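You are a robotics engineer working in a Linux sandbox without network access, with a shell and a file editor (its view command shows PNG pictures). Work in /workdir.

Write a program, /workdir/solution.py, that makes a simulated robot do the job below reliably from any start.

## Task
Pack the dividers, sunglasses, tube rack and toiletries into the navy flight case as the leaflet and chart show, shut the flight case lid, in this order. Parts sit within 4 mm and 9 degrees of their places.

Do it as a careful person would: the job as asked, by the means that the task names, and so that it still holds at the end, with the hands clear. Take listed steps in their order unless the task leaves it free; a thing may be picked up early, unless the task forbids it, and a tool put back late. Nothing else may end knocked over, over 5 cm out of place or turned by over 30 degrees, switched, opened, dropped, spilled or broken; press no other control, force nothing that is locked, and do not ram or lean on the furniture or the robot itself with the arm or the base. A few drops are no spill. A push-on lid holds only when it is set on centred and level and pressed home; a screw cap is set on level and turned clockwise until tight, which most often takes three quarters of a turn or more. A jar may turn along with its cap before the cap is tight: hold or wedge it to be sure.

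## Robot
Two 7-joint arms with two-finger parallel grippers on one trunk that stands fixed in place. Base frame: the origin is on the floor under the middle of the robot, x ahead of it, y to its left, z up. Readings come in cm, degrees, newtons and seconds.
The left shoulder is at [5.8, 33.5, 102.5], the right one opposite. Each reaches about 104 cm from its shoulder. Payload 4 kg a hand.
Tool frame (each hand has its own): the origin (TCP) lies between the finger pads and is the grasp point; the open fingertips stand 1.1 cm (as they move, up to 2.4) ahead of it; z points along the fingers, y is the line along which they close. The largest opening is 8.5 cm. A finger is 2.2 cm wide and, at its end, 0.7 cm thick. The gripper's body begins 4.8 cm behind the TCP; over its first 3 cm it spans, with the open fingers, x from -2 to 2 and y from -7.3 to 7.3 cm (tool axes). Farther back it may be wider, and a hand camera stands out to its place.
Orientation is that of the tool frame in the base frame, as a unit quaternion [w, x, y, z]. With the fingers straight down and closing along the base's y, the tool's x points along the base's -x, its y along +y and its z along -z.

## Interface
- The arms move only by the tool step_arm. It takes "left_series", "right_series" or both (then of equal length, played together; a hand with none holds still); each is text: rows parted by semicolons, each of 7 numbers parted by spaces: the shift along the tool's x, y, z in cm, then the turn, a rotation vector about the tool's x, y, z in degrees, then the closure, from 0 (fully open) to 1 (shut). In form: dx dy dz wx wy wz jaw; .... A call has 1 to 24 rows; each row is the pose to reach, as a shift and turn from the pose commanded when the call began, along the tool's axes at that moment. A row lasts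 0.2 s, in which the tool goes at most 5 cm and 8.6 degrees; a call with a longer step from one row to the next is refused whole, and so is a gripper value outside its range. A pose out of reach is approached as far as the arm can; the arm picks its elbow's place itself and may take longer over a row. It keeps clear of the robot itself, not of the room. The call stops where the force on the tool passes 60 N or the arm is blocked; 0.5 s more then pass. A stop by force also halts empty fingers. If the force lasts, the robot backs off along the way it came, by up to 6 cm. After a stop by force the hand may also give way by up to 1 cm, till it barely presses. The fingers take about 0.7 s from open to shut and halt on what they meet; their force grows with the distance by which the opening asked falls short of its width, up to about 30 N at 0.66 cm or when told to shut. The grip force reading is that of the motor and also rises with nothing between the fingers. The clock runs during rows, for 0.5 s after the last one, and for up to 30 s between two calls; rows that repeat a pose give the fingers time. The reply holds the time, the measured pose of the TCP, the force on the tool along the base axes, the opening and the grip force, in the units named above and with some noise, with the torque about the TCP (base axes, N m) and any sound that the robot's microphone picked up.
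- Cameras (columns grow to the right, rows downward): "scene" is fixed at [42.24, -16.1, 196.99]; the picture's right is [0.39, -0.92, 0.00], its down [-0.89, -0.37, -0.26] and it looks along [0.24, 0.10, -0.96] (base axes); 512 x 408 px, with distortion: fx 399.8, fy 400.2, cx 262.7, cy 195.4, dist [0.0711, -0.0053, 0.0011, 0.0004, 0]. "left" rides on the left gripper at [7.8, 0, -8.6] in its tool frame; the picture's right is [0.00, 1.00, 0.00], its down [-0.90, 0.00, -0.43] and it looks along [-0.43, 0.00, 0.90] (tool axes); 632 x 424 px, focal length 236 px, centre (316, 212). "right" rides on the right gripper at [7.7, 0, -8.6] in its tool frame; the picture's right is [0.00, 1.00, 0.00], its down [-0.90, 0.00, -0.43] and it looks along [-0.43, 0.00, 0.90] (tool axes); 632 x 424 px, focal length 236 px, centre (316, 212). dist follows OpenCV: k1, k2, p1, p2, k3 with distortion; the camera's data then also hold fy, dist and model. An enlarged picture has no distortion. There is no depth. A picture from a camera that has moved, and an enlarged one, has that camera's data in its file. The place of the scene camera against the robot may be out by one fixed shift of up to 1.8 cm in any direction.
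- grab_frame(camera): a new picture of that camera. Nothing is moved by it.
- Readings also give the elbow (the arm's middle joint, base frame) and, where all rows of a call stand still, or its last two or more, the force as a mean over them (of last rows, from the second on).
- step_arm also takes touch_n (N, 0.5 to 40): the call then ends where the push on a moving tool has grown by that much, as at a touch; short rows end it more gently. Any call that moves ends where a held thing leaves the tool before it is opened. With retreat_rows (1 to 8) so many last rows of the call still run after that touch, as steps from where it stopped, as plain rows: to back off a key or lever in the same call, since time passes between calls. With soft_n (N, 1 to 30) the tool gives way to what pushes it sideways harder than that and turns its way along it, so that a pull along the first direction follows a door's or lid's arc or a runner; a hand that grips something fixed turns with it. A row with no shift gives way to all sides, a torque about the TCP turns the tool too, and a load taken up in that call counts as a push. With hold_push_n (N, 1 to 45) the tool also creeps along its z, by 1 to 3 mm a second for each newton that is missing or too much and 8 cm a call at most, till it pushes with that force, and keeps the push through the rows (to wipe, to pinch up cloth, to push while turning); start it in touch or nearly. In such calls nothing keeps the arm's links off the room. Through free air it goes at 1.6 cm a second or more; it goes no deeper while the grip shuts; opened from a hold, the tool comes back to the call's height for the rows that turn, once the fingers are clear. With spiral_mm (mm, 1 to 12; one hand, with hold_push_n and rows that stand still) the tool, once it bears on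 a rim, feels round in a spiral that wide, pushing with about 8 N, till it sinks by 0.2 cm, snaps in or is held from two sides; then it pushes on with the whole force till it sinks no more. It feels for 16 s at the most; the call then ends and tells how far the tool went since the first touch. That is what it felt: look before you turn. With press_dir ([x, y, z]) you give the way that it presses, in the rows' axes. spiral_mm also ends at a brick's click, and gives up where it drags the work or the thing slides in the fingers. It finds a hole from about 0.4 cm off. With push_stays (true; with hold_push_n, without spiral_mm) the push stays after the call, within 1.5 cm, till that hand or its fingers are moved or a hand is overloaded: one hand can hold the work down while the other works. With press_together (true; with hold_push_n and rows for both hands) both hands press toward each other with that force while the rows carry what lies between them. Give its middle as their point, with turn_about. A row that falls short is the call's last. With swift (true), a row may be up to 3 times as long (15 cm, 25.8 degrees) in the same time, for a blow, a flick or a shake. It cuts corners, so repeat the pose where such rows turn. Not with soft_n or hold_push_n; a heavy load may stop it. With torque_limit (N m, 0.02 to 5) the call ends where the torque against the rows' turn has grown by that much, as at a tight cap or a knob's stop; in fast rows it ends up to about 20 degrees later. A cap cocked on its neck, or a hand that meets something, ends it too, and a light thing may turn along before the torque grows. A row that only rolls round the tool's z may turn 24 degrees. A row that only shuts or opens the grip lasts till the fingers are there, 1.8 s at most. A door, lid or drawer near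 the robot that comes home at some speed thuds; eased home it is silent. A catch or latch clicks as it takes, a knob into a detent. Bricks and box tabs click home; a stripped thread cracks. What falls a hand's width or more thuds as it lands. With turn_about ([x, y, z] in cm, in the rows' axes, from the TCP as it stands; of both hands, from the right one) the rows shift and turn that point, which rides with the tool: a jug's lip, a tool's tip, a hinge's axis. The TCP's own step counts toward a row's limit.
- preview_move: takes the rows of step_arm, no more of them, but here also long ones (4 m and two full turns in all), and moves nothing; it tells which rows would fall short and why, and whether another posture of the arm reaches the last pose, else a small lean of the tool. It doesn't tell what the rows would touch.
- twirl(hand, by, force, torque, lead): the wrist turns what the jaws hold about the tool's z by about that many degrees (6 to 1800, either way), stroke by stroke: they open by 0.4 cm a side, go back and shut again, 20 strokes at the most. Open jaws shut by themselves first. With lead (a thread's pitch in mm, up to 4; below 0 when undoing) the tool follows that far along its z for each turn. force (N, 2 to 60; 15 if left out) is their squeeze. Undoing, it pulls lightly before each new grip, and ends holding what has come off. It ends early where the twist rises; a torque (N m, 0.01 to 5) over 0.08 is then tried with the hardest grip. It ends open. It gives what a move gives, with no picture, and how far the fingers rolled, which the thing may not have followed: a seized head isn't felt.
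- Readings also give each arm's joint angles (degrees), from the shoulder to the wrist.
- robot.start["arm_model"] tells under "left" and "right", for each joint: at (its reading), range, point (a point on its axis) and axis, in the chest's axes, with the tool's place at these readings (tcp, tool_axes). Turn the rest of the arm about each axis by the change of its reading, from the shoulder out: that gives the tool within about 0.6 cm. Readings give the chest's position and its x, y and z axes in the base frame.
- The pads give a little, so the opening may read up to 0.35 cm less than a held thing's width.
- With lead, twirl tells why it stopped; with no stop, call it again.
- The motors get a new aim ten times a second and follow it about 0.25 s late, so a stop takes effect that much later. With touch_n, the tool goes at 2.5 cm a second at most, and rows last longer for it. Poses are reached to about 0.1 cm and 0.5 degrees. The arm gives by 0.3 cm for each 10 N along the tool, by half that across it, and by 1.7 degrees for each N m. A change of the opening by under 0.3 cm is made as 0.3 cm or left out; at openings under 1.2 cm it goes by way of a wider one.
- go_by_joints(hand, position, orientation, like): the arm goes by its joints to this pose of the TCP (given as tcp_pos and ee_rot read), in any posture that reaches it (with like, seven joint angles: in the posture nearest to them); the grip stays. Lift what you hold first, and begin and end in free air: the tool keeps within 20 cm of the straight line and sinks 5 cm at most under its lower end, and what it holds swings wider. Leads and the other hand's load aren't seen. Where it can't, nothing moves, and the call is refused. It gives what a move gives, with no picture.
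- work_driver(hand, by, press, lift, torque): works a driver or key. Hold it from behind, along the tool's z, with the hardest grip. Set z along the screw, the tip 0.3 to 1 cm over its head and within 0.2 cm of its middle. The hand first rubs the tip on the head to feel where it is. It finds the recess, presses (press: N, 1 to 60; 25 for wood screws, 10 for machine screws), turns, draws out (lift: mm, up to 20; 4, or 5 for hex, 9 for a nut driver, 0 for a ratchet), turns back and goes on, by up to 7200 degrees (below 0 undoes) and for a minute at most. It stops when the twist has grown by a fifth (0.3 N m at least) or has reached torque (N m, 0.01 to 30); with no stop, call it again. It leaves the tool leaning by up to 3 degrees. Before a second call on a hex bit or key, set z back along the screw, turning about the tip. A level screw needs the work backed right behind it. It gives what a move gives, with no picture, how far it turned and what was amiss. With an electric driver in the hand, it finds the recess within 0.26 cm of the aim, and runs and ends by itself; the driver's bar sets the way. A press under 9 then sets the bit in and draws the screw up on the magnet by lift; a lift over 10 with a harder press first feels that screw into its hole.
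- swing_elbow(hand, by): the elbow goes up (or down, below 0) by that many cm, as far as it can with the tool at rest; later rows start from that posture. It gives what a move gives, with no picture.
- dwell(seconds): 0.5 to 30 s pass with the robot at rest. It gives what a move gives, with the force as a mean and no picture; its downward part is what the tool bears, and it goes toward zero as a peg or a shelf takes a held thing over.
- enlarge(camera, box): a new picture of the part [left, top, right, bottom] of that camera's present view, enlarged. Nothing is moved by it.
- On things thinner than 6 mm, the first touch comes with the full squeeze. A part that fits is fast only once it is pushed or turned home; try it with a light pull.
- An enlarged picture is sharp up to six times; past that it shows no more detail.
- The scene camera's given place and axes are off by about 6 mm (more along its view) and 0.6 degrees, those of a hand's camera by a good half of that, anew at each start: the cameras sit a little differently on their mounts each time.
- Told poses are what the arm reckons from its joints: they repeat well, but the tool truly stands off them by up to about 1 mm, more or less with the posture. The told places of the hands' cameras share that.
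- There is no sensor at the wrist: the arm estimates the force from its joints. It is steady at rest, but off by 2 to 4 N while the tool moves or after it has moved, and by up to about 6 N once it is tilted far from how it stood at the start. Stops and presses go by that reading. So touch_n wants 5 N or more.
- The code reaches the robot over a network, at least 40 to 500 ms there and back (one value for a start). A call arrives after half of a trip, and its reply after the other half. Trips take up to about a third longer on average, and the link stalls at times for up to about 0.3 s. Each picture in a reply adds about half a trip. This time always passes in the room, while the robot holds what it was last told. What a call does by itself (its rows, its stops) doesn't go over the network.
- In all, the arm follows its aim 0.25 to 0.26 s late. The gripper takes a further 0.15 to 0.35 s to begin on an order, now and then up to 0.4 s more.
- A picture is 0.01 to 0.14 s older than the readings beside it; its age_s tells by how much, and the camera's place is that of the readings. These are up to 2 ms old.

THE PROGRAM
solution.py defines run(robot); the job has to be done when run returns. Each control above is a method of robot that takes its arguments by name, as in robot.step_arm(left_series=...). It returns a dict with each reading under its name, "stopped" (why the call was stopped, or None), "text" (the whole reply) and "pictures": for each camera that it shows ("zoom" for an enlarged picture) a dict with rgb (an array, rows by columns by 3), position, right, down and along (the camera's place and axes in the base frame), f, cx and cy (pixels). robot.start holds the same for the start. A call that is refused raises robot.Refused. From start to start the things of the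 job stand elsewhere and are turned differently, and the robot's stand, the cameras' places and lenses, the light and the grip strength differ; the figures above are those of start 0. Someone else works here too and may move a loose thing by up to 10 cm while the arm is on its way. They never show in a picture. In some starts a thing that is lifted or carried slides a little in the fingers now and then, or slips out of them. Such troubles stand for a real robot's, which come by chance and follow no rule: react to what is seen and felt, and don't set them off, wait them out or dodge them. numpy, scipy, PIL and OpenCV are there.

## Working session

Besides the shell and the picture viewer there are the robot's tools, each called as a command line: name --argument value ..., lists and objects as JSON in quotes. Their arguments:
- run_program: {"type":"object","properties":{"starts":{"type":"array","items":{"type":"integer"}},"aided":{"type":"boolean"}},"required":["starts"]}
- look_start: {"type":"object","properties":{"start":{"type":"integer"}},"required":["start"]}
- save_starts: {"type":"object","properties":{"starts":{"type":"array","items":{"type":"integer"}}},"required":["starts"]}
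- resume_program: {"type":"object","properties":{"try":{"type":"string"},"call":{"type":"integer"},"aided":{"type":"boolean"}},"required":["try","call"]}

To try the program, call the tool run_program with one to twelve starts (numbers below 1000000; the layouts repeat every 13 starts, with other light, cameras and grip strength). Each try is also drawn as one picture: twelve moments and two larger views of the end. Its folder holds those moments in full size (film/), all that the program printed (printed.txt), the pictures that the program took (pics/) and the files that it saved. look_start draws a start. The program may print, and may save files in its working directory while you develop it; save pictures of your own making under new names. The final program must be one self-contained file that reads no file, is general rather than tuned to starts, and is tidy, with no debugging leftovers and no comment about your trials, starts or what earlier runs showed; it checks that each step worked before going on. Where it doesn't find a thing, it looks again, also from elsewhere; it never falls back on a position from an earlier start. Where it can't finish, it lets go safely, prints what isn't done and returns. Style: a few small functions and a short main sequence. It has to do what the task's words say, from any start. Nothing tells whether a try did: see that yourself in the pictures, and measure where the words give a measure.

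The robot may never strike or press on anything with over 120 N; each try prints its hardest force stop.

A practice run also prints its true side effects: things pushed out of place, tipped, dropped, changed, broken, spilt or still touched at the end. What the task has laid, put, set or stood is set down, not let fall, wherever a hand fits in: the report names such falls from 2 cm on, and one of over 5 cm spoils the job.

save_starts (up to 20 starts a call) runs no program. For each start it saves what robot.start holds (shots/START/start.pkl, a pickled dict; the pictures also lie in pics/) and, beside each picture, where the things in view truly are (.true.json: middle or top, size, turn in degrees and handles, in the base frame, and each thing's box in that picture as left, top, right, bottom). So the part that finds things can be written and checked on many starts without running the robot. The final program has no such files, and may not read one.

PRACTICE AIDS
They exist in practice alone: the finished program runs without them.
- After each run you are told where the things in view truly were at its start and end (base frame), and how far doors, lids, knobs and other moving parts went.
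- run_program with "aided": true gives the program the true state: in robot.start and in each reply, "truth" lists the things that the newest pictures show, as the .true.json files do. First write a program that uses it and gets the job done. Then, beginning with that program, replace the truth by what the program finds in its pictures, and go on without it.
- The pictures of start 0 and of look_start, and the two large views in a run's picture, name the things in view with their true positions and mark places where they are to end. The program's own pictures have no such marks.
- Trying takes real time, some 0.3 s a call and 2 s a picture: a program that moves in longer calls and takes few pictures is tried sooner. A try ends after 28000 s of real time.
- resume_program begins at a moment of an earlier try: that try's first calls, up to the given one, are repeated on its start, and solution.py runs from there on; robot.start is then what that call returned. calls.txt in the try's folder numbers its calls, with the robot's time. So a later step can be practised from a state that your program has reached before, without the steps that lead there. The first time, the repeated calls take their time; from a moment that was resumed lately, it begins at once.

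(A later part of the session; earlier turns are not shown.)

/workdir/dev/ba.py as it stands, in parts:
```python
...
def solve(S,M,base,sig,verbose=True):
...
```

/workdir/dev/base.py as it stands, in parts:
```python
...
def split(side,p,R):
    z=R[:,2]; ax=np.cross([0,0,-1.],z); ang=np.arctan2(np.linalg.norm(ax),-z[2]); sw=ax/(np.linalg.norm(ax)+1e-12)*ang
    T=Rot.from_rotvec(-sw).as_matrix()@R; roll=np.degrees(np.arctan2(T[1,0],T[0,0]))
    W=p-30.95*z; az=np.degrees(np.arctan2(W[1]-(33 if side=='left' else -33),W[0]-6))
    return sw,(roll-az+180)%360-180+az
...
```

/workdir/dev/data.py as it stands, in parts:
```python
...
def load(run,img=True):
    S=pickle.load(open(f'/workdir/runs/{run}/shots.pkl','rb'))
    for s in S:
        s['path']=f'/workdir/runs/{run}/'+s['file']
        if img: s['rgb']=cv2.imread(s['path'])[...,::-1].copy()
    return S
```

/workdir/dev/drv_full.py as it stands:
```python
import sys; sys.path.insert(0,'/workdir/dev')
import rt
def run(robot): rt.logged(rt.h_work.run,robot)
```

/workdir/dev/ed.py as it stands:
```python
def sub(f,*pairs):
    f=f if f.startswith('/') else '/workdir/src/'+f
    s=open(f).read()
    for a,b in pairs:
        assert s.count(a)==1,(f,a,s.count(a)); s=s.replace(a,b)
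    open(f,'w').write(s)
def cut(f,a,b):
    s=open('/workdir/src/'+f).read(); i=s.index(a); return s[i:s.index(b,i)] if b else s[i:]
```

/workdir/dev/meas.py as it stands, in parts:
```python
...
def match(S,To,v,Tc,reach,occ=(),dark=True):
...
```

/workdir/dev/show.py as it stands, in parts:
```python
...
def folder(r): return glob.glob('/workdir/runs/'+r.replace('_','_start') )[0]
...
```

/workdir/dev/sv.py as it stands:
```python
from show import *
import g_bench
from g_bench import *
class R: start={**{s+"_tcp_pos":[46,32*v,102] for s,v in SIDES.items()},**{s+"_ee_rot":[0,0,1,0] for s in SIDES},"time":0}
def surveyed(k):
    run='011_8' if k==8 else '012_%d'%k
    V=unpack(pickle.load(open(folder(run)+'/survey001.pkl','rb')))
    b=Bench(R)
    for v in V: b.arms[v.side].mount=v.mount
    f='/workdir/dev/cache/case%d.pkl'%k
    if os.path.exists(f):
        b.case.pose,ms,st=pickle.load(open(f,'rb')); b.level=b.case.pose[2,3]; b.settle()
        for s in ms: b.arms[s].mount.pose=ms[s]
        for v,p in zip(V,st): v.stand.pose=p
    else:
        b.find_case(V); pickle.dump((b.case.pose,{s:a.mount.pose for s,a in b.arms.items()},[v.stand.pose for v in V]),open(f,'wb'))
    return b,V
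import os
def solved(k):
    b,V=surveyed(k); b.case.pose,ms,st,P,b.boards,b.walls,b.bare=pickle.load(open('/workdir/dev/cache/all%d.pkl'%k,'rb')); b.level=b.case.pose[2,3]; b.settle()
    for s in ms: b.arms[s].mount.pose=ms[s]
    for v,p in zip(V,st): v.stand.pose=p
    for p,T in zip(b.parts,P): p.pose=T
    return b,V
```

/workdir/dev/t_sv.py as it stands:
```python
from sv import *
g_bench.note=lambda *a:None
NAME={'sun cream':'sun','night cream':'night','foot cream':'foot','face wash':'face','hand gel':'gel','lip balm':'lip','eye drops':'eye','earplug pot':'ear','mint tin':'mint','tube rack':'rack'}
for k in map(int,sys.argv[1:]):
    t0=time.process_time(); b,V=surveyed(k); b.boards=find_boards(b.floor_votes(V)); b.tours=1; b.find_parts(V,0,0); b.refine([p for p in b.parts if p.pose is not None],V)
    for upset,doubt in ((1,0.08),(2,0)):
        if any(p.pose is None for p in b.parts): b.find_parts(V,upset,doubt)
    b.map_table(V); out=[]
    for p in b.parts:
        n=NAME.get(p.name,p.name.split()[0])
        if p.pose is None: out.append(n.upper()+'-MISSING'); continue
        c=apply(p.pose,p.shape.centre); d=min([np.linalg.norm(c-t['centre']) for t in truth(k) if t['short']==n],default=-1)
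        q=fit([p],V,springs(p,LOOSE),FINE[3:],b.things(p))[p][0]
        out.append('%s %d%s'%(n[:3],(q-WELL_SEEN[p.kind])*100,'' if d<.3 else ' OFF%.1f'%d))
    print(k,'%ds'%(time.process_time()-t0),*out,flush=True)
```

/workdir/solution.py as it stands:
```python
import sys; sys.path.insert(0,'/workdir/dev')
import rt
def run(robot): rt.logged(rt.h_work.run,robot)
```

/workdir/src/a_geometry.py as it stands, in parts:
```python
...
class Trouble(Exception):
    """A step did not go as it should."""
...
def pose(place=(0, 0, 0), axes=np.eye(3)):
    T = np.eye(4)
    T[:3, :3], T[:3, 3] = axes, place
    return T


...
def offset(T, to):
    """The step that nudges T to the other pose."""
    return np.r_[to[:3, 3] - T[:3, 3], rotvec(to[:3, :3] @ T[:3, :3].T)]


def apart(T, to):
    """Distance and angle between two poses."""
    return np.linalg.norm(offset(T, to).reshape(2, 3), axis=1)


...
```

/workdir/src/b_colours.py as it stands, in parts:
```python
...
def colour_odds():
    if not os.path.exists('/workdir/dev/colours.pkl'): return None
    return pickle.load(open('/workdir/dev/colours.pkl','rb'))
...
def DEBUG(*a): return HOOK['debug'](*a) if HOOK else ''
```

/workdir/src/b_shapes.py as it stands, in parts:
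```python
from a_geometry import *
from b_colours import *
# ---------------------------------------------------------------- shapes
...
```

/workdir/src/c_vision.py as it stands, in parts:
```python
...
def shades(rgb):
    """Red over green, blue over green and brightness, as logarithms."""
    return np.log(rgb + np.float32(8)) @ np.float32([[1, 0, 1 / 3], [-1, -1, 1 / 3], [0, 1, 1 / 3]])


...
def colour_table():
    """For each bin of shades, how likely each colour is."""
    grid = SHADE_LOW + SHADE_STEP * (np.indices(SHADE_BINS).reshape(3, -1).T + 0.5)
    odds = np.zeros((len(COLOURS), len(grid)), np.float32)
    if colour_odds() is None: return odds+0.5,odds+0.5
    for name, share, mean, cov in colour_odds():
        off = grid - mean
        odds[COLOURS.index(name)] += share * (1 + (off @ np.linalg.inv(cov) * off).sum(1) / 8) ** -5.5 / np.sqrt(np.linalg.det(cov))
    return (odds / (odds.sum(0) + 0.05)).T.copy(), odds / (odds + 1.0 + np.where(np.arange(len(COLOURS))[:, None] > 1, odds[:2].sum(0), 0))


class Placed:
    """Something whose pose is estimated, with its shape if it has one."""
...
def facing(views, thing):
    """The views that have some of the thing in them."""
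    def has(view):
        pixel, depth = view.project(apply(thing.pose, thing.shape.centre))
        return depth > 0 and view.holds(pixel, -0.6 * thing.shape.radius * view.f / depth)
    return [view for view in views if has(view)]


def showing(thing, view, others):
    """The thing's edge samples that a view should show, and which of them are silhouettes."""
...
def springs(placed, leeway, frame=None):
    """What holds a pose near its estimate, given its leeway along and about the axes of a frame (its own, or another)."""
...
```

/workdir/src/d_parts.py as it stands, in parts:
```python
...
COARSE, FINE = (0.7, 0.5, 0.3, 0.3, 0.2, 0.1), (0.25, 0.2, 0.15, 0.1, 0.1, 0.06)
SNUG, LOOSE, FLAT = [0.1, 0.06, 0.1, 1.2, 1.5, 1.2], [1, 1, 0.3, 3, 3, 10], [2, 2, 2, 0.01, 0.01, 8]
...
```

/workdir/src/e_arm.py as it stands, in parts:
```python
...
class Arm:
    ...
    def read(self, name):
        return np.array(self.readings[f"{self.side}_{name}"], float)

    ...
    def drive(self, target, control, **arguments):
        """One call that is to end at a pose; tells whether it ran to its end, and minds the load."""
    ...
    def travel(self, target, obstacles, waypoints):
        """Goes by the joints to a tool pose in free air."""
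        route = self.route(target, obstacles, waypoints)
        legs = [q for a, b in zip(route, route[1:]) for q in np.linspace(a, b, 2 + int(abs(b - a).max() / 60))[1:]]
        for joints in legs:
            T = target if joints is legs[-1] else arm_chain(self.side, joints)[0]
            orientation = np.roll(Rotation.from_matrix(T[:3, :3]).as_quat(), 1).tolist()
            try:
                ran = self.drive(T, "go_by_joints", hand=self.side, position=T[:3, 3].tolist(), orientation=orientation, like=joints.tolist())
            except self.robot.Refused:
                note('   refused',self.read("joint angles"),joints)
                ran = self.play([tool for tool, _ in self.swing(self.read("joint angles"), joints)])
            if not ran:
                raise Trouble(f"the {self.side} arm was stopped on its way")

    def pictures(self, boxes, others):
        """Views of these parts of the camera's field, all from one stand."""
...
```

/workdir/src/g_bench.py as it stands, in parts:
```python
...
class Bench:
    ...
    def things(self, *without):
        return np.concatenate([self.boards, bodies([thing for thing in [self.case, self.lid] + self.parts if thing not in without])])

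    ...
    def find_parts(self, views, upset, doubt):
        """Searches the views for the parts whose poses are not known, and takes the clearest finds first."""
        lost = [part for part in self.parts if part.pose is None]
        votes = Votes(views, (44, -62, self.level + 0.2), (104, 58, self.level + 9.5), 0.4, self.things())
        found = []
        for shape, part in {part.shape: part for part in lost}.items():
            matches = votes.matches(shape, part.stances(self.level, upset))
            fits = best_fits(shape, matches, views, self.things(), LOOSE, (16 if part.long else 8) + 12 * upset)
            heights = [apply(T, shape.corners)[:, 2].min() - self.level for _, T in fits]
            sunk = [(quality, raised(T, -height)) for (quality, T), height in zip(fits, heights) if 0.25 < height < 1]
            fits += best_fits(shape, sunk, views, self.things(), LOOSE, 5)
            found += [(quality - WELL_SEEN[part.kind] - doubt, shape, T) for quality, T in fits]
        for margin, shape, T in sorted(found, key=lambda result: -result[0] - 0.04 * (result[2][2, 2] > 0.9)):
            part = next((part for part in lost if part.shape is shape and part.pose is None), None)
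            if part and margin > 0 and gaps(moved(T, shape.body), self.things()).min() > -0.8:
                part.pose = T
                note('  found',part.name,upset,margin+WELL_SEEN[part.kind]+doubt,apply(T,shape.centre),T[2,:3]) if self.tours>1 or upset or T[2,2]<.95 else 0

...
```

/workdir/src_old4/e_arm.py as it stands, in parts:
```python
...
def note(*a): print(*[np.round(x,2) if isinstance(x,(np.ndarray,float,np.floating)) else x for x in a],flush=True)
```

View /workdir/v/a.png

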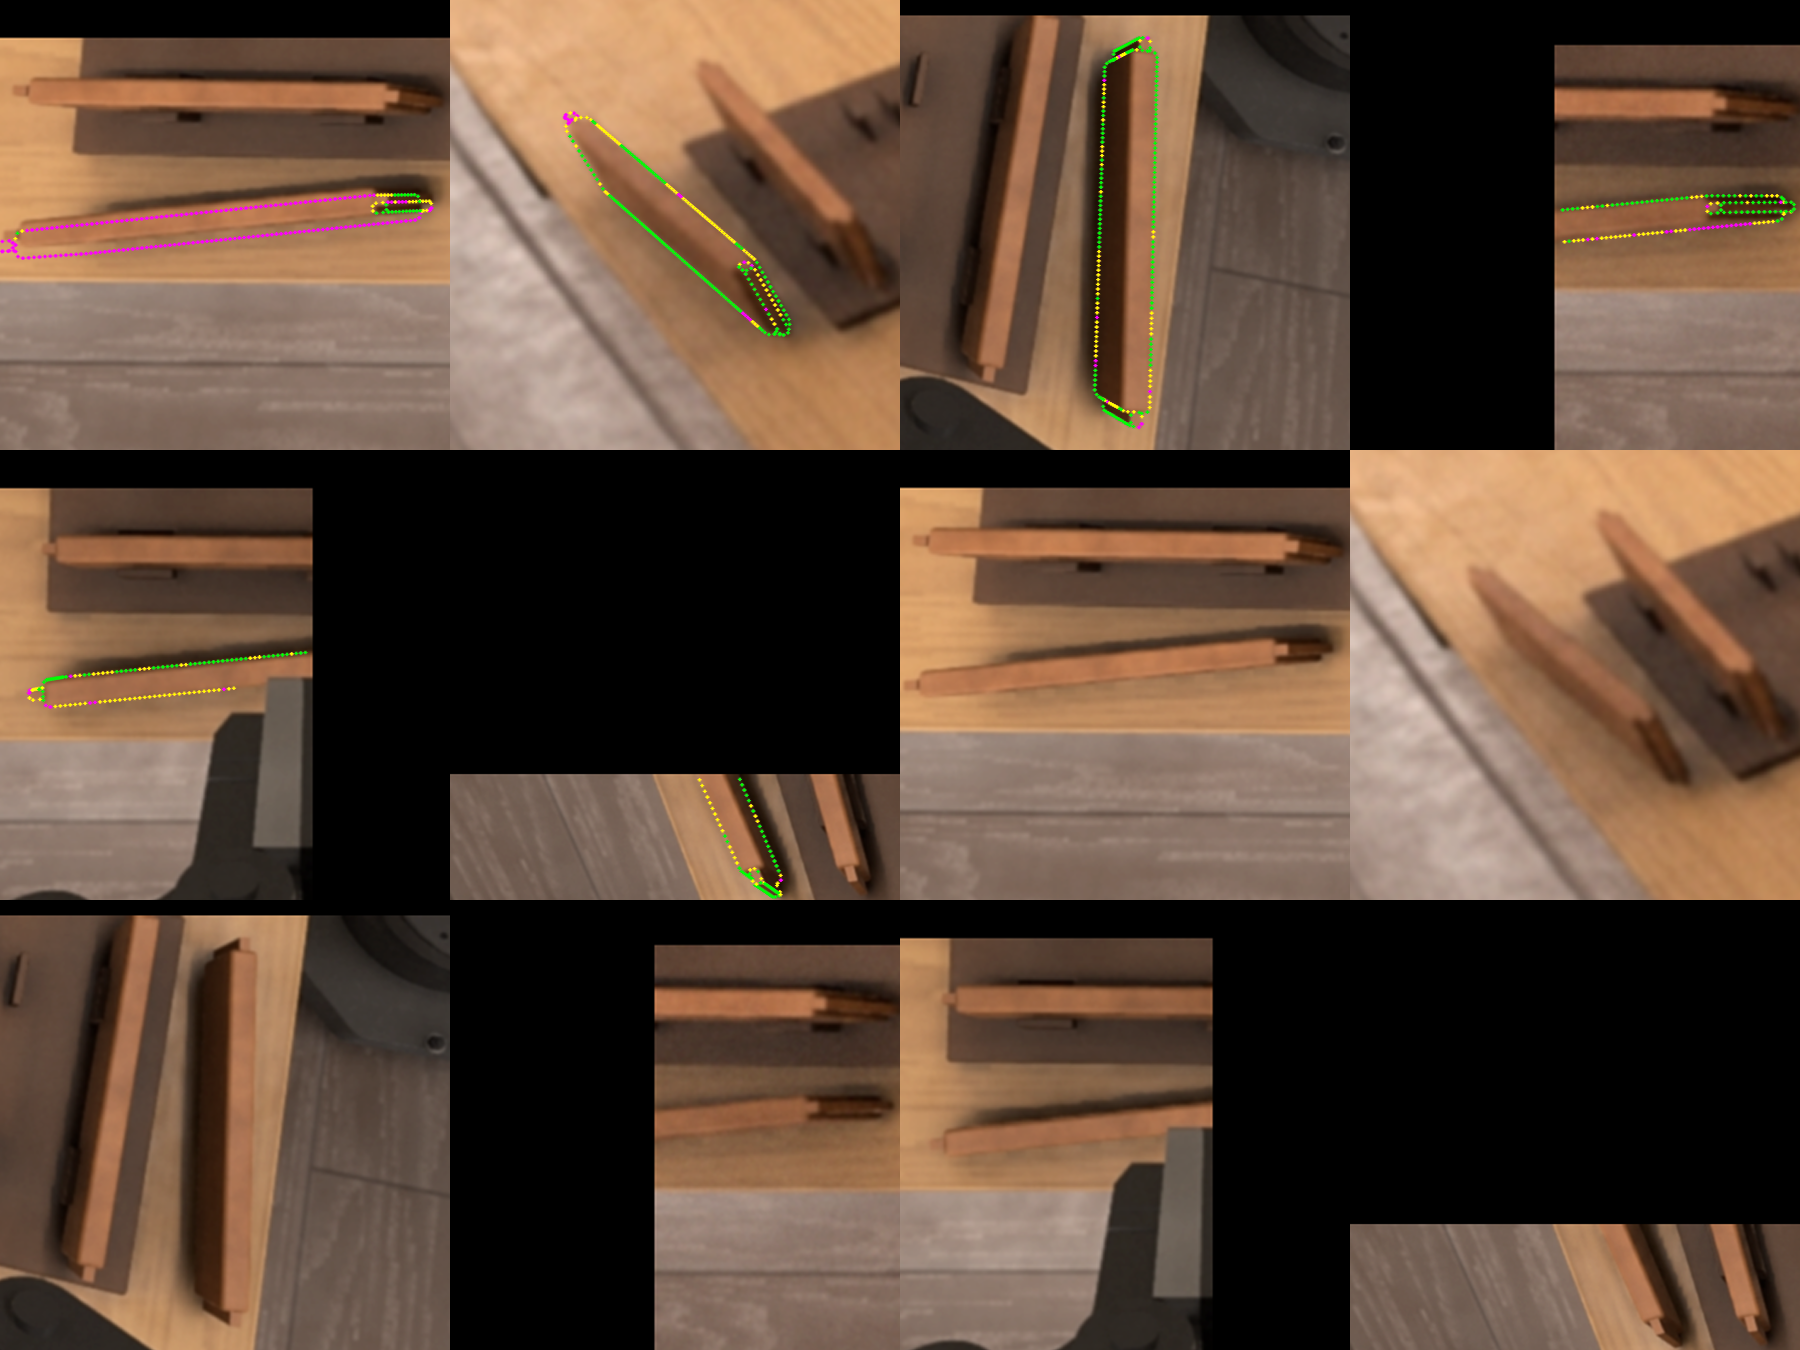

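```bash
cd /workdir/dev; export OMP_NUM_THREADS=1 OPENBLAS_NUM_THREADS=1; cat > t_x.py <<'E'
from sv import *
k=11
b2,V2=solved(k); T=b2.parts[2].pose
b,V=surveyed(k); t=Placed(T,b.parts[0].shape)
vs=sorted(facing(V,t),key=lambda v:-len(showing(t,v,b.things())[0]))[:6]
for v in vs:
    i=V.index(v); t=Placed(T,b.parts[0].shape); t2=Placed(T,b.parts[0].shape)
    q=fit([t],[v],springs(t,[.001]*6),FINE[3:],b.things())[t][0]; q2=fit([t2],[V2[i]],springs(t2,[.001]*6),FINE[3:],b.things())[t2][0]
    print(i,v.side,v.stand.pose[:3,3],ang(v.stand.pose),offset(v.stand.pose,V2[i].stand.pose),offset(v.mount.pose,V2[i].mount.pose),round(q,2),round(q2,2))
E
python t_x.py; cd ../runs/018_start26; python - <<'E'
import glob,json,numpy as np
F=sorted(glob.glob('pics/*.json')); print(len(F),F[:3]); print(open(F[4]).read()[:600])
for f in F[3:27]:
    d=json.load(open(f)); print(f,d.get('position'),d.get('age_s'),np.round(d.get('along'),4))
E
sed -n 1,12p calls.txt | cut -c1-260
```

```text
2 left [ 50.04   8.12 101.9 ] t29 h0 r0 [ 0.05 -0.01  0.02 -0.02 -0.05  0.1 ] [-0.06  0.03 -0.    0.03  0.11  0.02] 0.13 0.12
43 right [ 45.98 -32.   102.04] t54 h50 r49 [ 0.   -0.03 -0.01 -0.02  0.    0.02] [-0.06 -0.03  0.03 -0.03  0.06  0.07] 0.58 0.59
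15 left [ 66.    46.04 100.06] t35 h-69 r-82 [ 0.02 -0.   -0.03  0.01 -0.02 -0.03] [-0.06  0.03 -0.    0.03  0.11  0.02] 0.51 0.57
25 right [ 50.04  -7.98 101.98] t29 h0 r0 [-0.02 -0.01  0.01 -0.01  0.01 -0.01] [-0.06 -0.03  0.03 -0.03  0.06  0.07] 0.43 0.43
18 left [ 49.99  37.94 102.06] t29 h0 r0 [ 0.01  0.02  0.02  0.   -0.   -0.06] [-0.06  0.03 -0.    0.03  0.11  0.02] 0.32 0.39
4 left [ 59.99  18.   102.  ] t9 h0 r80 [-0.   -0.01  0.03  0.01  0.02 -0.02] [-0.06  0.03 -0.    0.03  0.11  0.02] 0.49 0.5
437 ['pics/000_left.json', 'pics/000_right.json', 'pics/000_scene.json']
{"position": [52.41, 8.06, 113.2], "right": [0.0003, -1.0, -0.0019], "down": [-0.9969, -0.0001, -0.0789], "along": [0.0789, 0.002, -0.9969], "f": 472.1, "cx": 0.0, "cy": 424.0, "age_s": 0.015}
pics/020_zoom.json [52.42, 8.06, 113.18] 0.032 [ 0.0786  0.002  -0.9969]
pics/021_zoom.json [52.41, 8.06, 113.2] 0.015 [ 0.0789  0.002  -0.9969]
pics/022_zoom.json [52.42, 8.06, 113.19] 0.021 [ 0.0788  0.0021 -0.9969]
pics/023_zoom.json [52.42, 8.06, 113.19] 0.021 [ 0.0787  0.002  -0.9969]
pics/026_zoom.json [60.0, 25.56, 110.6] 0.044 [ 0.0793 -0.4207 -0.9037]
pics/027_zoom.json [60.0, 25.55, 110.62] 0.043 [ 0.0793 -0.4204 -0.9039]
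pics/028_zoom.json [60.0, 25.55, 110.62] 0.043 [ 0.0794 -0.4204 -0.9039]
pics/029_zoom.json [60.0, 25.55, 110.62] 0.03 [ 0.0793 -0.4204 -0.9039]
pics/033_zoom.json [74.54, 28.25, 117.09] 0.02 [ 0.0551  0.0663 -0.9962]
pics/034_zoom.json [74.53, 28.25, 117.09] 0.017 [ 0.0551  0.0664 -0.9962]
pics/035_zoom.json [74.53, 28.25, 117.1] 0.027 [ 0.0553  0.0665 -0.9962]
pics/037_zoom.json [74.53, 28.25, 117.11] 0.043 [ 0.0553  0.0664 -0.9962]
pics/041_zoom.json [65.31, 44.35, 111.3] 0.024 [ 0.1289 -0.1316 -0.9829]
pics/042_zoom.json [65.3, 44.35, 111.29] 0.04 [ 0.1286 -0.1316 -0.983 ]
pics/043_zoom.json [65.3, 44.35, 111.3] 0.017 [ 0.1287 -0.1314 -0.983 ]
pics/044_zoom.json [65.3, 44.35, 111.31] 0.037 [ 0.1288 -0.1313 -0.983 ]
pics/049_zoom.json [52.44, 38.0, 113.19] 0.017 [ 0.0752  0.0018 -0.9971]
pics/050_zoom.json [52.45, 38.01, 113.19] 0.033 [ 0.0752  0.0013 -0.9971]
pics/051_zoom.json [52.45, 38.01, 113.19] 0.04 [ 0.0751  0.0011 -0.9971]
pics/052_zoom.json [52.45, 38.01, 113.19] 0.036 [ 0.0751  0.0012 -0.9971]
pics/058_zoom.json [44.33, 34.09, 113.08] 0.033 [ 0.3202 -0.3764 -0.8694]
pics/059_zoom.json [44.33, 34.09, 113.08] 0.023 [ 0.3201 -0.3765 -0.8693]
pics/060_zoom.json [44.33, 34.09, 113.08] 0.042 [ 0.3201 -0.3764 -0.8694]
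pics/067_zoom.json [52.4, -7.98, 113.34] 0.047 [ 7.78e-02  6.00e-04 -9.97e-01]
1 2.7 s go_by_joints
2 5.3 s go_by_joints
3 7.1 s step_arm
4 10.7 s go_by_joints
5 14.3 s go_by_joints
6 17.9 s go_by_joints
7 21.5 s go_by_joints
8 25.0 s go_by_joints
9 27.2 s step_arm
10 30.8 s go_by_joints
11 34.2 s go_by_joints
12 37.6 s go_by_joints
```

```bash
cd /workdir/dev; export OMP_NUM_THREADS=1 OPENBLAS_NUM_THREADS=1; cat > t_x.py <<'E'
from sv import *
import json
for run in sys.argv[1:]:
    f=folder(run)
    J=[json.load(open(p)) for p in sorted(glob.glob(f+'/pics/*zoom.json'))]
    C=[pose(j['position'],np.array([j['right'],j['down'],j['along']]).T) for j in J]
    if os.path.exists(f+'/survey001.pkl'): D=[pickle.load(open(f+'/survey001.pkl','rb'))]
    else: D=[pickle.load(open(p,'rb'))['views'] for p in sorted(glob.glob(f+'/d*.pkl'))[:1]]
    last=None
    for d in D[0]:
        if d['sid']==last: continue
        last=d['sid']; cam=d['stand']@CAMERA
        near=[c for c in C[:60] if apart(c,cam)[0]<1.5 and apart(c,cam)[1]<4]
        print(run,d['side'],d['stand'][:3,3],*[offset(CAMERA,inv(d['stand'])@c) for c in near[:1]+near[-1:]])
E
python t_x.py 018_26 012_11
```

```text
018_26 left [ 49.97   8.03 101.97] [ 0.03 -0.04  0.12  0.14 -0.01 -0.07] [ 0.03 -0.04  0.11  0.14 -0.   -0.07]
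018_26 left [ 60.06  18.02 101.93] [-0.01  0.08  0.06  0.12  0.08  0.03] [-0.02  0.08  0.04  0.11  0.1   0.06]
018_26 left [ 72.06  30.   106.06] [-0.03 -0.01  0.11  0.13 -0.06  0.02] [-0.03 -0.01  0.09  0.14 -0.05  0.02]
018_26 left [ 66.02  46.04 100.03] [-0.05 -0.11  0.12 -0.03 -0.03 -0.05] [-0.05 -0.11  0.11 -0.03 -0.05 -0.07]
018_26 left [ 49.97  37.95 101.96] [ 0.02 -0.03  0.08  0.14  0.02  0.05] [ 0.03 -0.04  0.09  0.1   0.01  0.04]
018_26 left [ 46.    32.03 101.98] [-0.1  -0.09  0.09 -0.03 -0.09 -0.06] [-0.1  -0.09  0.09 -0.03 -0.08 -0.07]
018_26 right [ 50.    -7.99 101.98] [ 0.06  0.01 -0.04  0.18 -0.06 -0.04] [ 0.07  0.01 -0.04  0.19 -0.04 -0.05]
018_26 right [ 60.01 -18.02 102.  ] [-0.01 -0.07 -0.07  0.01 -0.03 -0.13] [-0.02 -0.07 -0.09  0.04 -0.02 -0.16]
018_26 right [ 72.01 -29.98 106.04] [ 0.07  0.   -0.02  0.06 -0.06 -0.04] [ 0.07  0.   -0.02  0.06 -0.06 -0.03]
018_26 right [ 66.02 -45.99  99.97] [ 0.01  0.06 -0.    0.01  0.06 -0.  ] [ 0.03  0.06 -0.01  0.    0.04 -0.01]
018_26 right [ 50.02 -38.01 102.  ] [ 0.04  0.04 -0.04  0.21 -0.03  0.04] [ 0.04  0.04 -0.04  0.23 -0.03  0.05]
018_26 right [ 45.99 -32.04 101.97]
012_11 left [ 49.98   8.05 102.02] [-0.09  0.09  0.06  0.14 -0.04  0.06] [-0.09  0.07  0.06  0.39 -0.03 -0.36]
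012_11 left [ 59.99  18.02 101.95] [-0.13 -0.05 -0.   -0.02  0.21  0.04] [-0.16 -0.04 -0.02 -0.05  0.24  0.12]
012_11 left [ 72.05  29.99 105.99] [-0.06  0.03  0.04  0.11 -0.09  0.04] [-0.06  0.04  0.03  0.12 -0.08  0.02]
012_11 left [ 66.01  46.03 100.04] [ 0.01  0.06  0.11 -0.03 -0.2   0.04] [ 0.03  0.05  0.12 -0.04 -0.23  0.03]
012_11 left [ 49.99  38.   102.05] [-0.07  0.05  0.03  0.06  0.02  0.16] [-0.06  0.05  0.03  0.03  0.02  0.16]
012_11 left [ 46.    32.06 101.94] [-0.05  0.07  0.05  0.01 -0.14  0.06] [-0.04  0.07  0.06 -0.   -0.13  0.05]
012_11 right [ 50.04  -7.96 102.02] [-0.05  0.04 -0.05  0.04 -0.04  0.12] [-0.06  0.06 -0.03  0.04 -0.06  0.12]
012_11 right [ 59.98 -17.97 101.98] [ 0.07 -0.   -0.06  0.01 -0.06  0.09] [ 0.05  0.   -0.06  0.01 -0.07  0.02]
012_11 right [ 72.01 -29.99 105.98] [-0.05  0.05 -0.06  0.21  0.09  0.13] [-0.05  0.05 -0.07  0.2   0.09  0.14]
012_11 right [ 66.05 -45.95  99.97] [-0.06 -0.04 -0.08  0.05  0.24  0.1 ] [-0.07 -0.04 -0.09  0.04  0.22  0.11]
012_11 right [ 50.   -38.03 102.01] [-0.01  0.04 -0.05  0.16 -0.11  0.07] [ 0.    0.04 -0.06  0.2  -0.11  0.07]
012_11 right [ 45.98 -32.01 102.01] [-0.03  0.   -0.09  0.05  0.19  0.08] [-0.03 -0.01 -0.09  0.06  0.17  0.06]
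```

```bash
cd /workdir/dev; export OMP_NUM_THREADS=1 OPENBLAS_NUM_THREADS=1; cat > t_x.py <<'E'
from sv import *
import json
for run in sys.argv[1:]:
    f=folder(run); F=sorted(glob.glob(f+'/pics/*zoom.json'))
    J=[json.load(open(p)) for p in F]
    C=[pose(j['position'],np.array([j['right'],j['down'],j['along']]).T) for j in J]
    big=[(os.path.basename(F[i])[:3],offset(C[i],C[i+1])) for i in range(len(C)-1) if apart(C[i],C[i+1])[0]<.5 and apart(C[i],C[i+1])[1]<1.5 and (apart(C[i],C[i+1])>[.05,.1]).any() and int(os.path.basename(F[i+1])[:3])-int(os.path.basename(F[i])[:3])==1]
    print(run,len(C),len(big),*big[:4])
E
python t_x.py 018_26 018_27 012_11 012_1 012_2 012_3 012_4 012_5 012_6 012_7 012_9 012_10 012_12; grep -n "enlarge" /workdir/runs/018_start26/calls.txt | head -3;  sed -n 13,24p /workdir/runs/018_start26/calls.txt
```

```text
018_26 434 0
018_27 951 0
012_11 176 1 ('012', array([-0.01,  0.02,  0.02, -0.02, -0.02,  0.49]))
012_1 112 1 ('067', array([ 0.06, -0.07,  0.  , -0.01, -0.02, -0.05]))
012_2 190 0
012_3 102 0
012_4 98 0
012_5 96 0
012_6 166 0
012_7 106 3 ('024', array([-0.01, -0.02,  0.01,  0.03, -0.02, -0.12])) ('025', array([-0.01,  0.07, -0.1 , -0.03, -0.01, -0.17])) ('026', array([-0.01, -0.05,  0.02,  0.01, -0.02, -0.03]))
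012_9 158 2 ('071', array([-0.01,  0.04, -0.08, -0.52, -0.07,  0.03])) ('072', array([-0.01,  0.04,  0.05, -0.06, -0.07, -0.  ]))
012_10 192 0
012_12 86 0
14:14 41.6 s enlarge
15:15 42.0 s enlarge
16:16 42.5 s enlarge
13 41.2 s go_by_joints
14 41.6 s enlarge
15 42.0 s enlarge
16 42.5 s enlarge
17 42.9 s enlarge
18 45.7 s go_by_joints
19 46.0 s enlarge
20 46.4 s enlarge
21 46.9 s enlarge
22 47.3 s enlarge
23 51.4 s go_by_joints
24 55.3 s go_by_joints
```

```bash
cd /workdir/dev; export OMP_NUM_THREADS=1 OPENBLAS_NUM_THREADS=1; python - <<'E'
from ed import *
sub('g_bench.py',('self.things(), LOOSE, 5)','self.things(), LOOSE, 5, reaches=COARSE[2:])'))
sub('e_arm.py',('''                raise Trouble(f"the {self.side} arm was stopped on its way")
''','''                raise Trouble(f"the {self.side} arm was stopped on its way")
        self.drive(target, "dwell", seconds=1.0)
'''),('''"""Goes by the joints to a tool pose in free air."""''','''"""Goes by the joints to a tool pose in free air, and comes to rest there."""'''))
E
cat > build.py <<'E'
"""joins the sources into the self-contained program"""
import re,pickle,sys,ast,numpy as np
def source(name): return open('/workdir/src/%s.py'%name).read()
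def colours():
    names=re.search(r"COLOURS=(\[.*\])",source('b_colours')).group(1); names=eval(names)
    rows=sorted(pickle.load(open('/workdir/dev/colours.pkl','rb')),key=lambda r:names.index(r[0]))
    out=['# ---------------------------------------------------------------- colours','',
         "# Each colour against the table top, as a cloud in shades(): its weight, its mean, and the lower",
         "# triangle of the Cholesky factor of its covariance.",'PALETTE = [']
    for name,share,mean,cov in rows:
        L=np.linalg.cholesky(cov)[np.tril_indices(3)]
        out.append('    ("%s", %g, (%s), (%s)),'%(name,round(share,3),', '.join('%.3f'%v for v in mean),', '.join('%.4f'%v for v in L)))
    assert list(dict.fromkeys(r[0] for r in rows))==names
    return '\n'.join(out+[']','COLOURS = list(dict.fromkeys(name for name, *_ in PALETTE))',''])
def strip(text):
    keep=[]
    for line in text.split('\n'):
        s=line.strip()
        if re.match(r'from [a-h]_\w+ import \*',s) or s.startswith(('note(','DEBUG(','before=','if colour_odds() is None')): continue
        keep.append(line)
    return '\n'.join(keep).strip('\n')+'\n'
parts=[strip(source('a_geometry')),colours()]+[strip(source(n)) for n in 'b_shapes c_vision d_parts e_arm f_plan g_bench h_work'.split()]
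text='\n\n'.join(parts)
old='''    for name, share, mean, cov in colour_odds():
        off = grid - mean
        odds[COLOURS.index(name)] += share * (1 + (off @ np.linalg.inv(cov) * off).sum(1) / 8) ** -5.5 / np.sqrt(np.linalg.det(cov))
'''
new='''    for name, share, mean, (a, b, c, d, e, f) in PALETTE:
        off = np.linalg.solve([[a, 0, 0], [b, c, 0], [d, e, f]], (grid - mean).T)
        odds[COLOURS.index(name)] += share * (1 + (off ** 2).sum(0) / 8) ** -5.5 / (a * c * f)
'''
assert text.count(old)==1; text=text.replace(old,new)
assert not re.search(r'\bnote\(|DEBUG|HOOK|\bang\(|pickle|open\(|colour_odds',text)
ast.parse(text); open(sys.argv[1] if sys.argv[1:] else '/workdir/final.py','w').write(text); print(len(text.split('\n')),'lines')
E
python build.py && cd .. && python - <<'E'
import sys; sys.path[:0]=['/workdir','/workdir/src']
import final, c_vision, numpy as np
for a,b in zip(final.colour_table(),c_vision.colour_table()): print(abs(a-b).max())
E
python -m pyflakes final.py 2>&1 | head; sed -n 270,310p final.py; cd dev; python t_sv.py 11
```

```text
1707 lines
0.018578291
0.018945634
python3.13: No module named pyflakes
def backed(tool, by):
    return tool @ pose(-by * UP)


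# ---------------------------------------------------------------- colours

# Each colour against the table top, as a cloud in shades(): its weight, its mean, and the lower
# triangle of the Cholesky factor of its covariance.
PALETTE = [
    ("wood", 6, (0.011, 0.007, -0.048), (0.0199, -0.0205, 0.0380, -0.0428, -0.0275, 0.0983)),
    ("shade", 3, (0.011, 0.036, -0.262), (0.0241, -0.0362, 0.0371, 0.0348, -0.0229, 0.1513)),
    ("tray", 1.5, (0.004, 0.174, -0.700), (0.0315, -0.0258, 0.0298, -0.0123, 0.0110, 0.1966)),
    ("navy", 2, (-0.367, 0.575, -0.769), (0.0612, -0.0504, 0.0310, -0.0365, 0.0348, 0.2152)),
    ("lining", 1.5, (-0.144, 0.157, 0.074), (0.0162, -0.0112, 0.0266, -0.1255, 0.0666, 0.2252)),
    ("lens", 0.3, (-0.039, 0.160, -1.366), (0.1605, -0.1820, 0.1353, -0.1533, -0.1128, 0.4124)),
    ("black", 1.5, (0.015, 0.038, -1.218), (0.1056, -0.0659, 0.1309, -0.0730, -0.1075, 0.3210)),
    ("tan", 1, (0.134, -0.013, -0.385), (0.0434, -0.0687, 0.0376, -0.2065, 0.0400, 0.2883)),
    ("white", 1, (-0.198, 0.297, 0.482), (0.0256, -0.0146, 0.0289, -0.0534, 0.0468, 0.1606)),
    ("white", 1, (-0.185, 0.281, 0.309), (0.0435, -0.0396, 0.0298, -0.2237, 0.0715, 0.1874)),
    ("white", 1, (-0.176, 0.253, 0.323), (0.0362, -0.0342, 0.0246, -0.2720, 0.0738, 0.1872)),
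    ("green", 1, (-0.866, 0.008, -0.535), (0.1403, 0.0313, 0.0460, 0.0779, 0.2295, 0.2534)),
    ("yellow", 1, (0.008, -0.758, -0.172), (0.0500, -0.1228, 0.1884, -0.2361, 0.0607, 0.2127)),
    ("orange", 1, (0.258, -0.654, -0.329), (0.0465, -0.1488, 0.1753, -0.1561, -0.0477, 0.1096)),
    ("purple", 1, (0.077, 0.741, -0.304), (0.0750, 0.0824, 0.1234, -0.1911, 0.0749, 0.1381)),
    ("plum", 1, (0.090, 0.562, -1.013), (0.0278, -0.0020, 0.1642, -0.0863, 0.0063, 0.2074)),
    ("leaf", 1, (-0.526, -0.274, -0.297), (0.1241, 0.1139, 0.1204, 0.0574, 0.1791, 0.1387)),
    ("moss", 1, (-0.383, -0.241, -1.173), (0.0821, -0.0060, 0.0522, -0.0302, 0.0292, 0.1624)),
    ("pink", 1, (0.226, 0.383, -0.016), (0.0468, 0.0035, 0.0661, -0.1295, 0.0935, 0.0985)),
    ("blue", 1, (-0.601, 0.713, -0.371), (0.1034, -0.0431, 0.0307, -0.0598, 0.0377, 0.2286)),
    ("gold", 1, (-0.013, -0.296, -0.032), (0.0346, -0.0300, 0.0479, -0.1736, 0.0125, 0.0981)),
    ("red", 1, (0.840, 0.160, -0.574), (0.1430, 0.0177, 0.1105, -0.0662, 0.2080, 0.1373)),
    ("teal", 1, (-0.889, 0.352, -0.139), (0.1546, -0.0157, 0.0300, -0.0078, 0.1438, 0.1490)),
    ("steel", 0.3, (0.023, -0.018, -0.406), (0.0452, -0.0690, 0.0389, -0.0882, 0.0328, 0.1089)),
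    ("mint", 1, (-0.950, 0.101, -0.138), (0.1463, 0.0314, 0.0264, 0.0940, 0.0321, 0.0752)),
    ("grey", 1, (-0.217, 0.368, -0.072), (0.0377, -0.0323, 0.0251, -0.2086, 0.0457, 0.1858)),
    ("grey", 0.5, (-0.083, 0.205, -0.721), (0.0283, -0.0174, 0.0348, -0.0197, 0.0334, 0.1902)),
]
COLOURS = list(dict.fromkeys(name for name, *_ in PALETTE))


# ---------------------------------------------------------------- shapes
11 54s div 18 div 14 DIVIDER-MISSING whi 14 gre 14 yel 16 rac 18 sun 32 nig 39 foo 28 fac 25 gel 27 per 20 lip 25 eye 23 plu 29 ear 48 min 12
```

```bash
cd /workdir/dev; export OMP_NUM_THREADS=1 OPENBLAS_NUM_THREADS=1; cat t_plan.py; (timeout 560 python t_plan.py 9 0 1 2 3 4 5 > /tmp/o1 2>&1 &  timeout 560 python t_plan.py 9 6 7 8 9 10 11 12 > /tmp/o2 2>&1; wait); cut -c1-230 /tmp/o1 /tmp/o2
```

```text
from rt import *
class R:
    start={**{s+'_tcp_pos':[46,32*v,102] for s,v in SIDES.items()},**{s+'_ee_rot':[0,0,1,0] for s in SIDES},'time':0}
def plan(b,p,packing=True):
    t0=time.process_time(); P=b.planner(p,packing); h=P.first_hold()
    if h is None: return 'NONE %.1fs'%(time.process_time()-t0),99
    s,g=h; c,(S,T,o)=P.take(s,g,'here'); held=g if p.kind=='sunglasses' else g.square; c2,w=P.deliver(s,held); out='%s %s w%.1f g%.1f take %.1f %s o%.1f'%(s,g.tool[:3,3].round(1),g.width,g.cost,c,ang(T),o)
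    if c2>PASSING+2:
        c3,r=P.pass_on(s,g.square); out+=' PASS %.1f'%c3+(' %s %s %s'%(r[0].tool[:3,3].round(1),ang(r[1]@g.tool),ang(r[1]@r[0].tool)) if r else '')
    else: out+=' -> %s %.1f %s'%(w,c2,ang(P.put(s,held,w)[1]))
    return out+' %.1fs'%(time.process_time()-t0),c+c2+g.cost
if __name__=='__main__':
  for k in map(int,sys.argv[2:]):
    b=Bench(R); preload(b,k); t0=time.process_time()
    for p in b.parts:
        out,c=plan(b,p)
        if c>float(sys.argv[1]): print(k,p.name,out,flush=True)
        if c==99: b.lid_angle=LID_AJAR; b.settle(); print('   ajar',plan(b,p,False)[0]); b.lid_angle=100
        b.packed.append(p); b.settle()
    print(k,'total %.0fs'%(time.process_time()-t0))
0 total 13s
1 yellow sunglasses left [-5.1  2.2  0.4] w0.6 g0.9 take 2.5 t56 h24 r27 o1.1 PASS 5.9 [ 4.1 -0.   5.8] t80 h-122 r-60 t65 h68 r-28 5.8s
1 total 22s
2 yellow sunglasses left [1.3 0.1 4.7] w2.0 g0.8 take 1.2 t50 h-47 r129 o5.5 -> 3 10.5 t55 h-40 r126 7.3s
2 total 24s
3 yellow sunglasses left [ 3.  -0.8 -0.6] w0.6 g1.0 take 2.6 t61 h26 r111 o1.6 PASS 5.4 [-2.6 -0.   5.9] t70 h-90 r90 t65 h90 r90 23.5s
3 tube rack NONE 0.1s
   ajar right [-0.  -1.1  4. ] w4.0 g2.0 take 3.6 t55 h50 r50 o5.5 -> 9 5.2 t54 h-45 r-45 0.0s
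3 total 38s
4 yellow sunglasses left [ 2.8 -1.5  2.2] w5.0 g2.7 take 3.7 t34 h-55 r-55 o8.5 PASS 11.1 [-4.5 -0.   5.4] t70 h-119 r139 t4 h0 r0 10.3s
4 total 23s
5 total 15s
6 total 24s
7 yellow sunglasses left [-5.   2.4  0.5] w0.6 g0.9 take 1.9 t41 h2 r-177 o1.1 PASS 4.8 [ 0.6 -0.   5.2] t71 h-65 r159 t63 h118 r21 12.5s
7 total 30s
8 total 16s
9 total 16s
10 yellow sunglasses left [-0.4  0.4  5.2] w2.0 g2.2 take 0.6 t24 h7 r60 o5.5 -> 0 6.7 t23 h-47 r5 7.6s
10 lip balm NONE 0.4s
   ajar right [1.1 0.  6.3] w2.4 g0.0 take 1.1 t46 h43 r-135 o4.7 -> 0 4.8 t45 h-83 r96 0.0s
10 total 20s
11 total 17s
12 yellow sunglasses left [-5.   2.4  0.5] w0.6 g0.9 take 1.9 t42 h4 r-173 o1.1 PASS 4.5 [ 3.2 -0.   5.3] t71 h-65 r159 t59 h90 r0 7.2s
12 face wash NONE 0.1s
   ajar right [0.  0.8 5.7] w2.9 g1.0 take 0.5 t35 h33 r-146 o6.4 -> 8 4.5 t35 h-90 r90 0.1s
12 total 23s
```

```bash
cd /workdir; cp dev/drv_full.py solution.py
```

```text
(no output)
```

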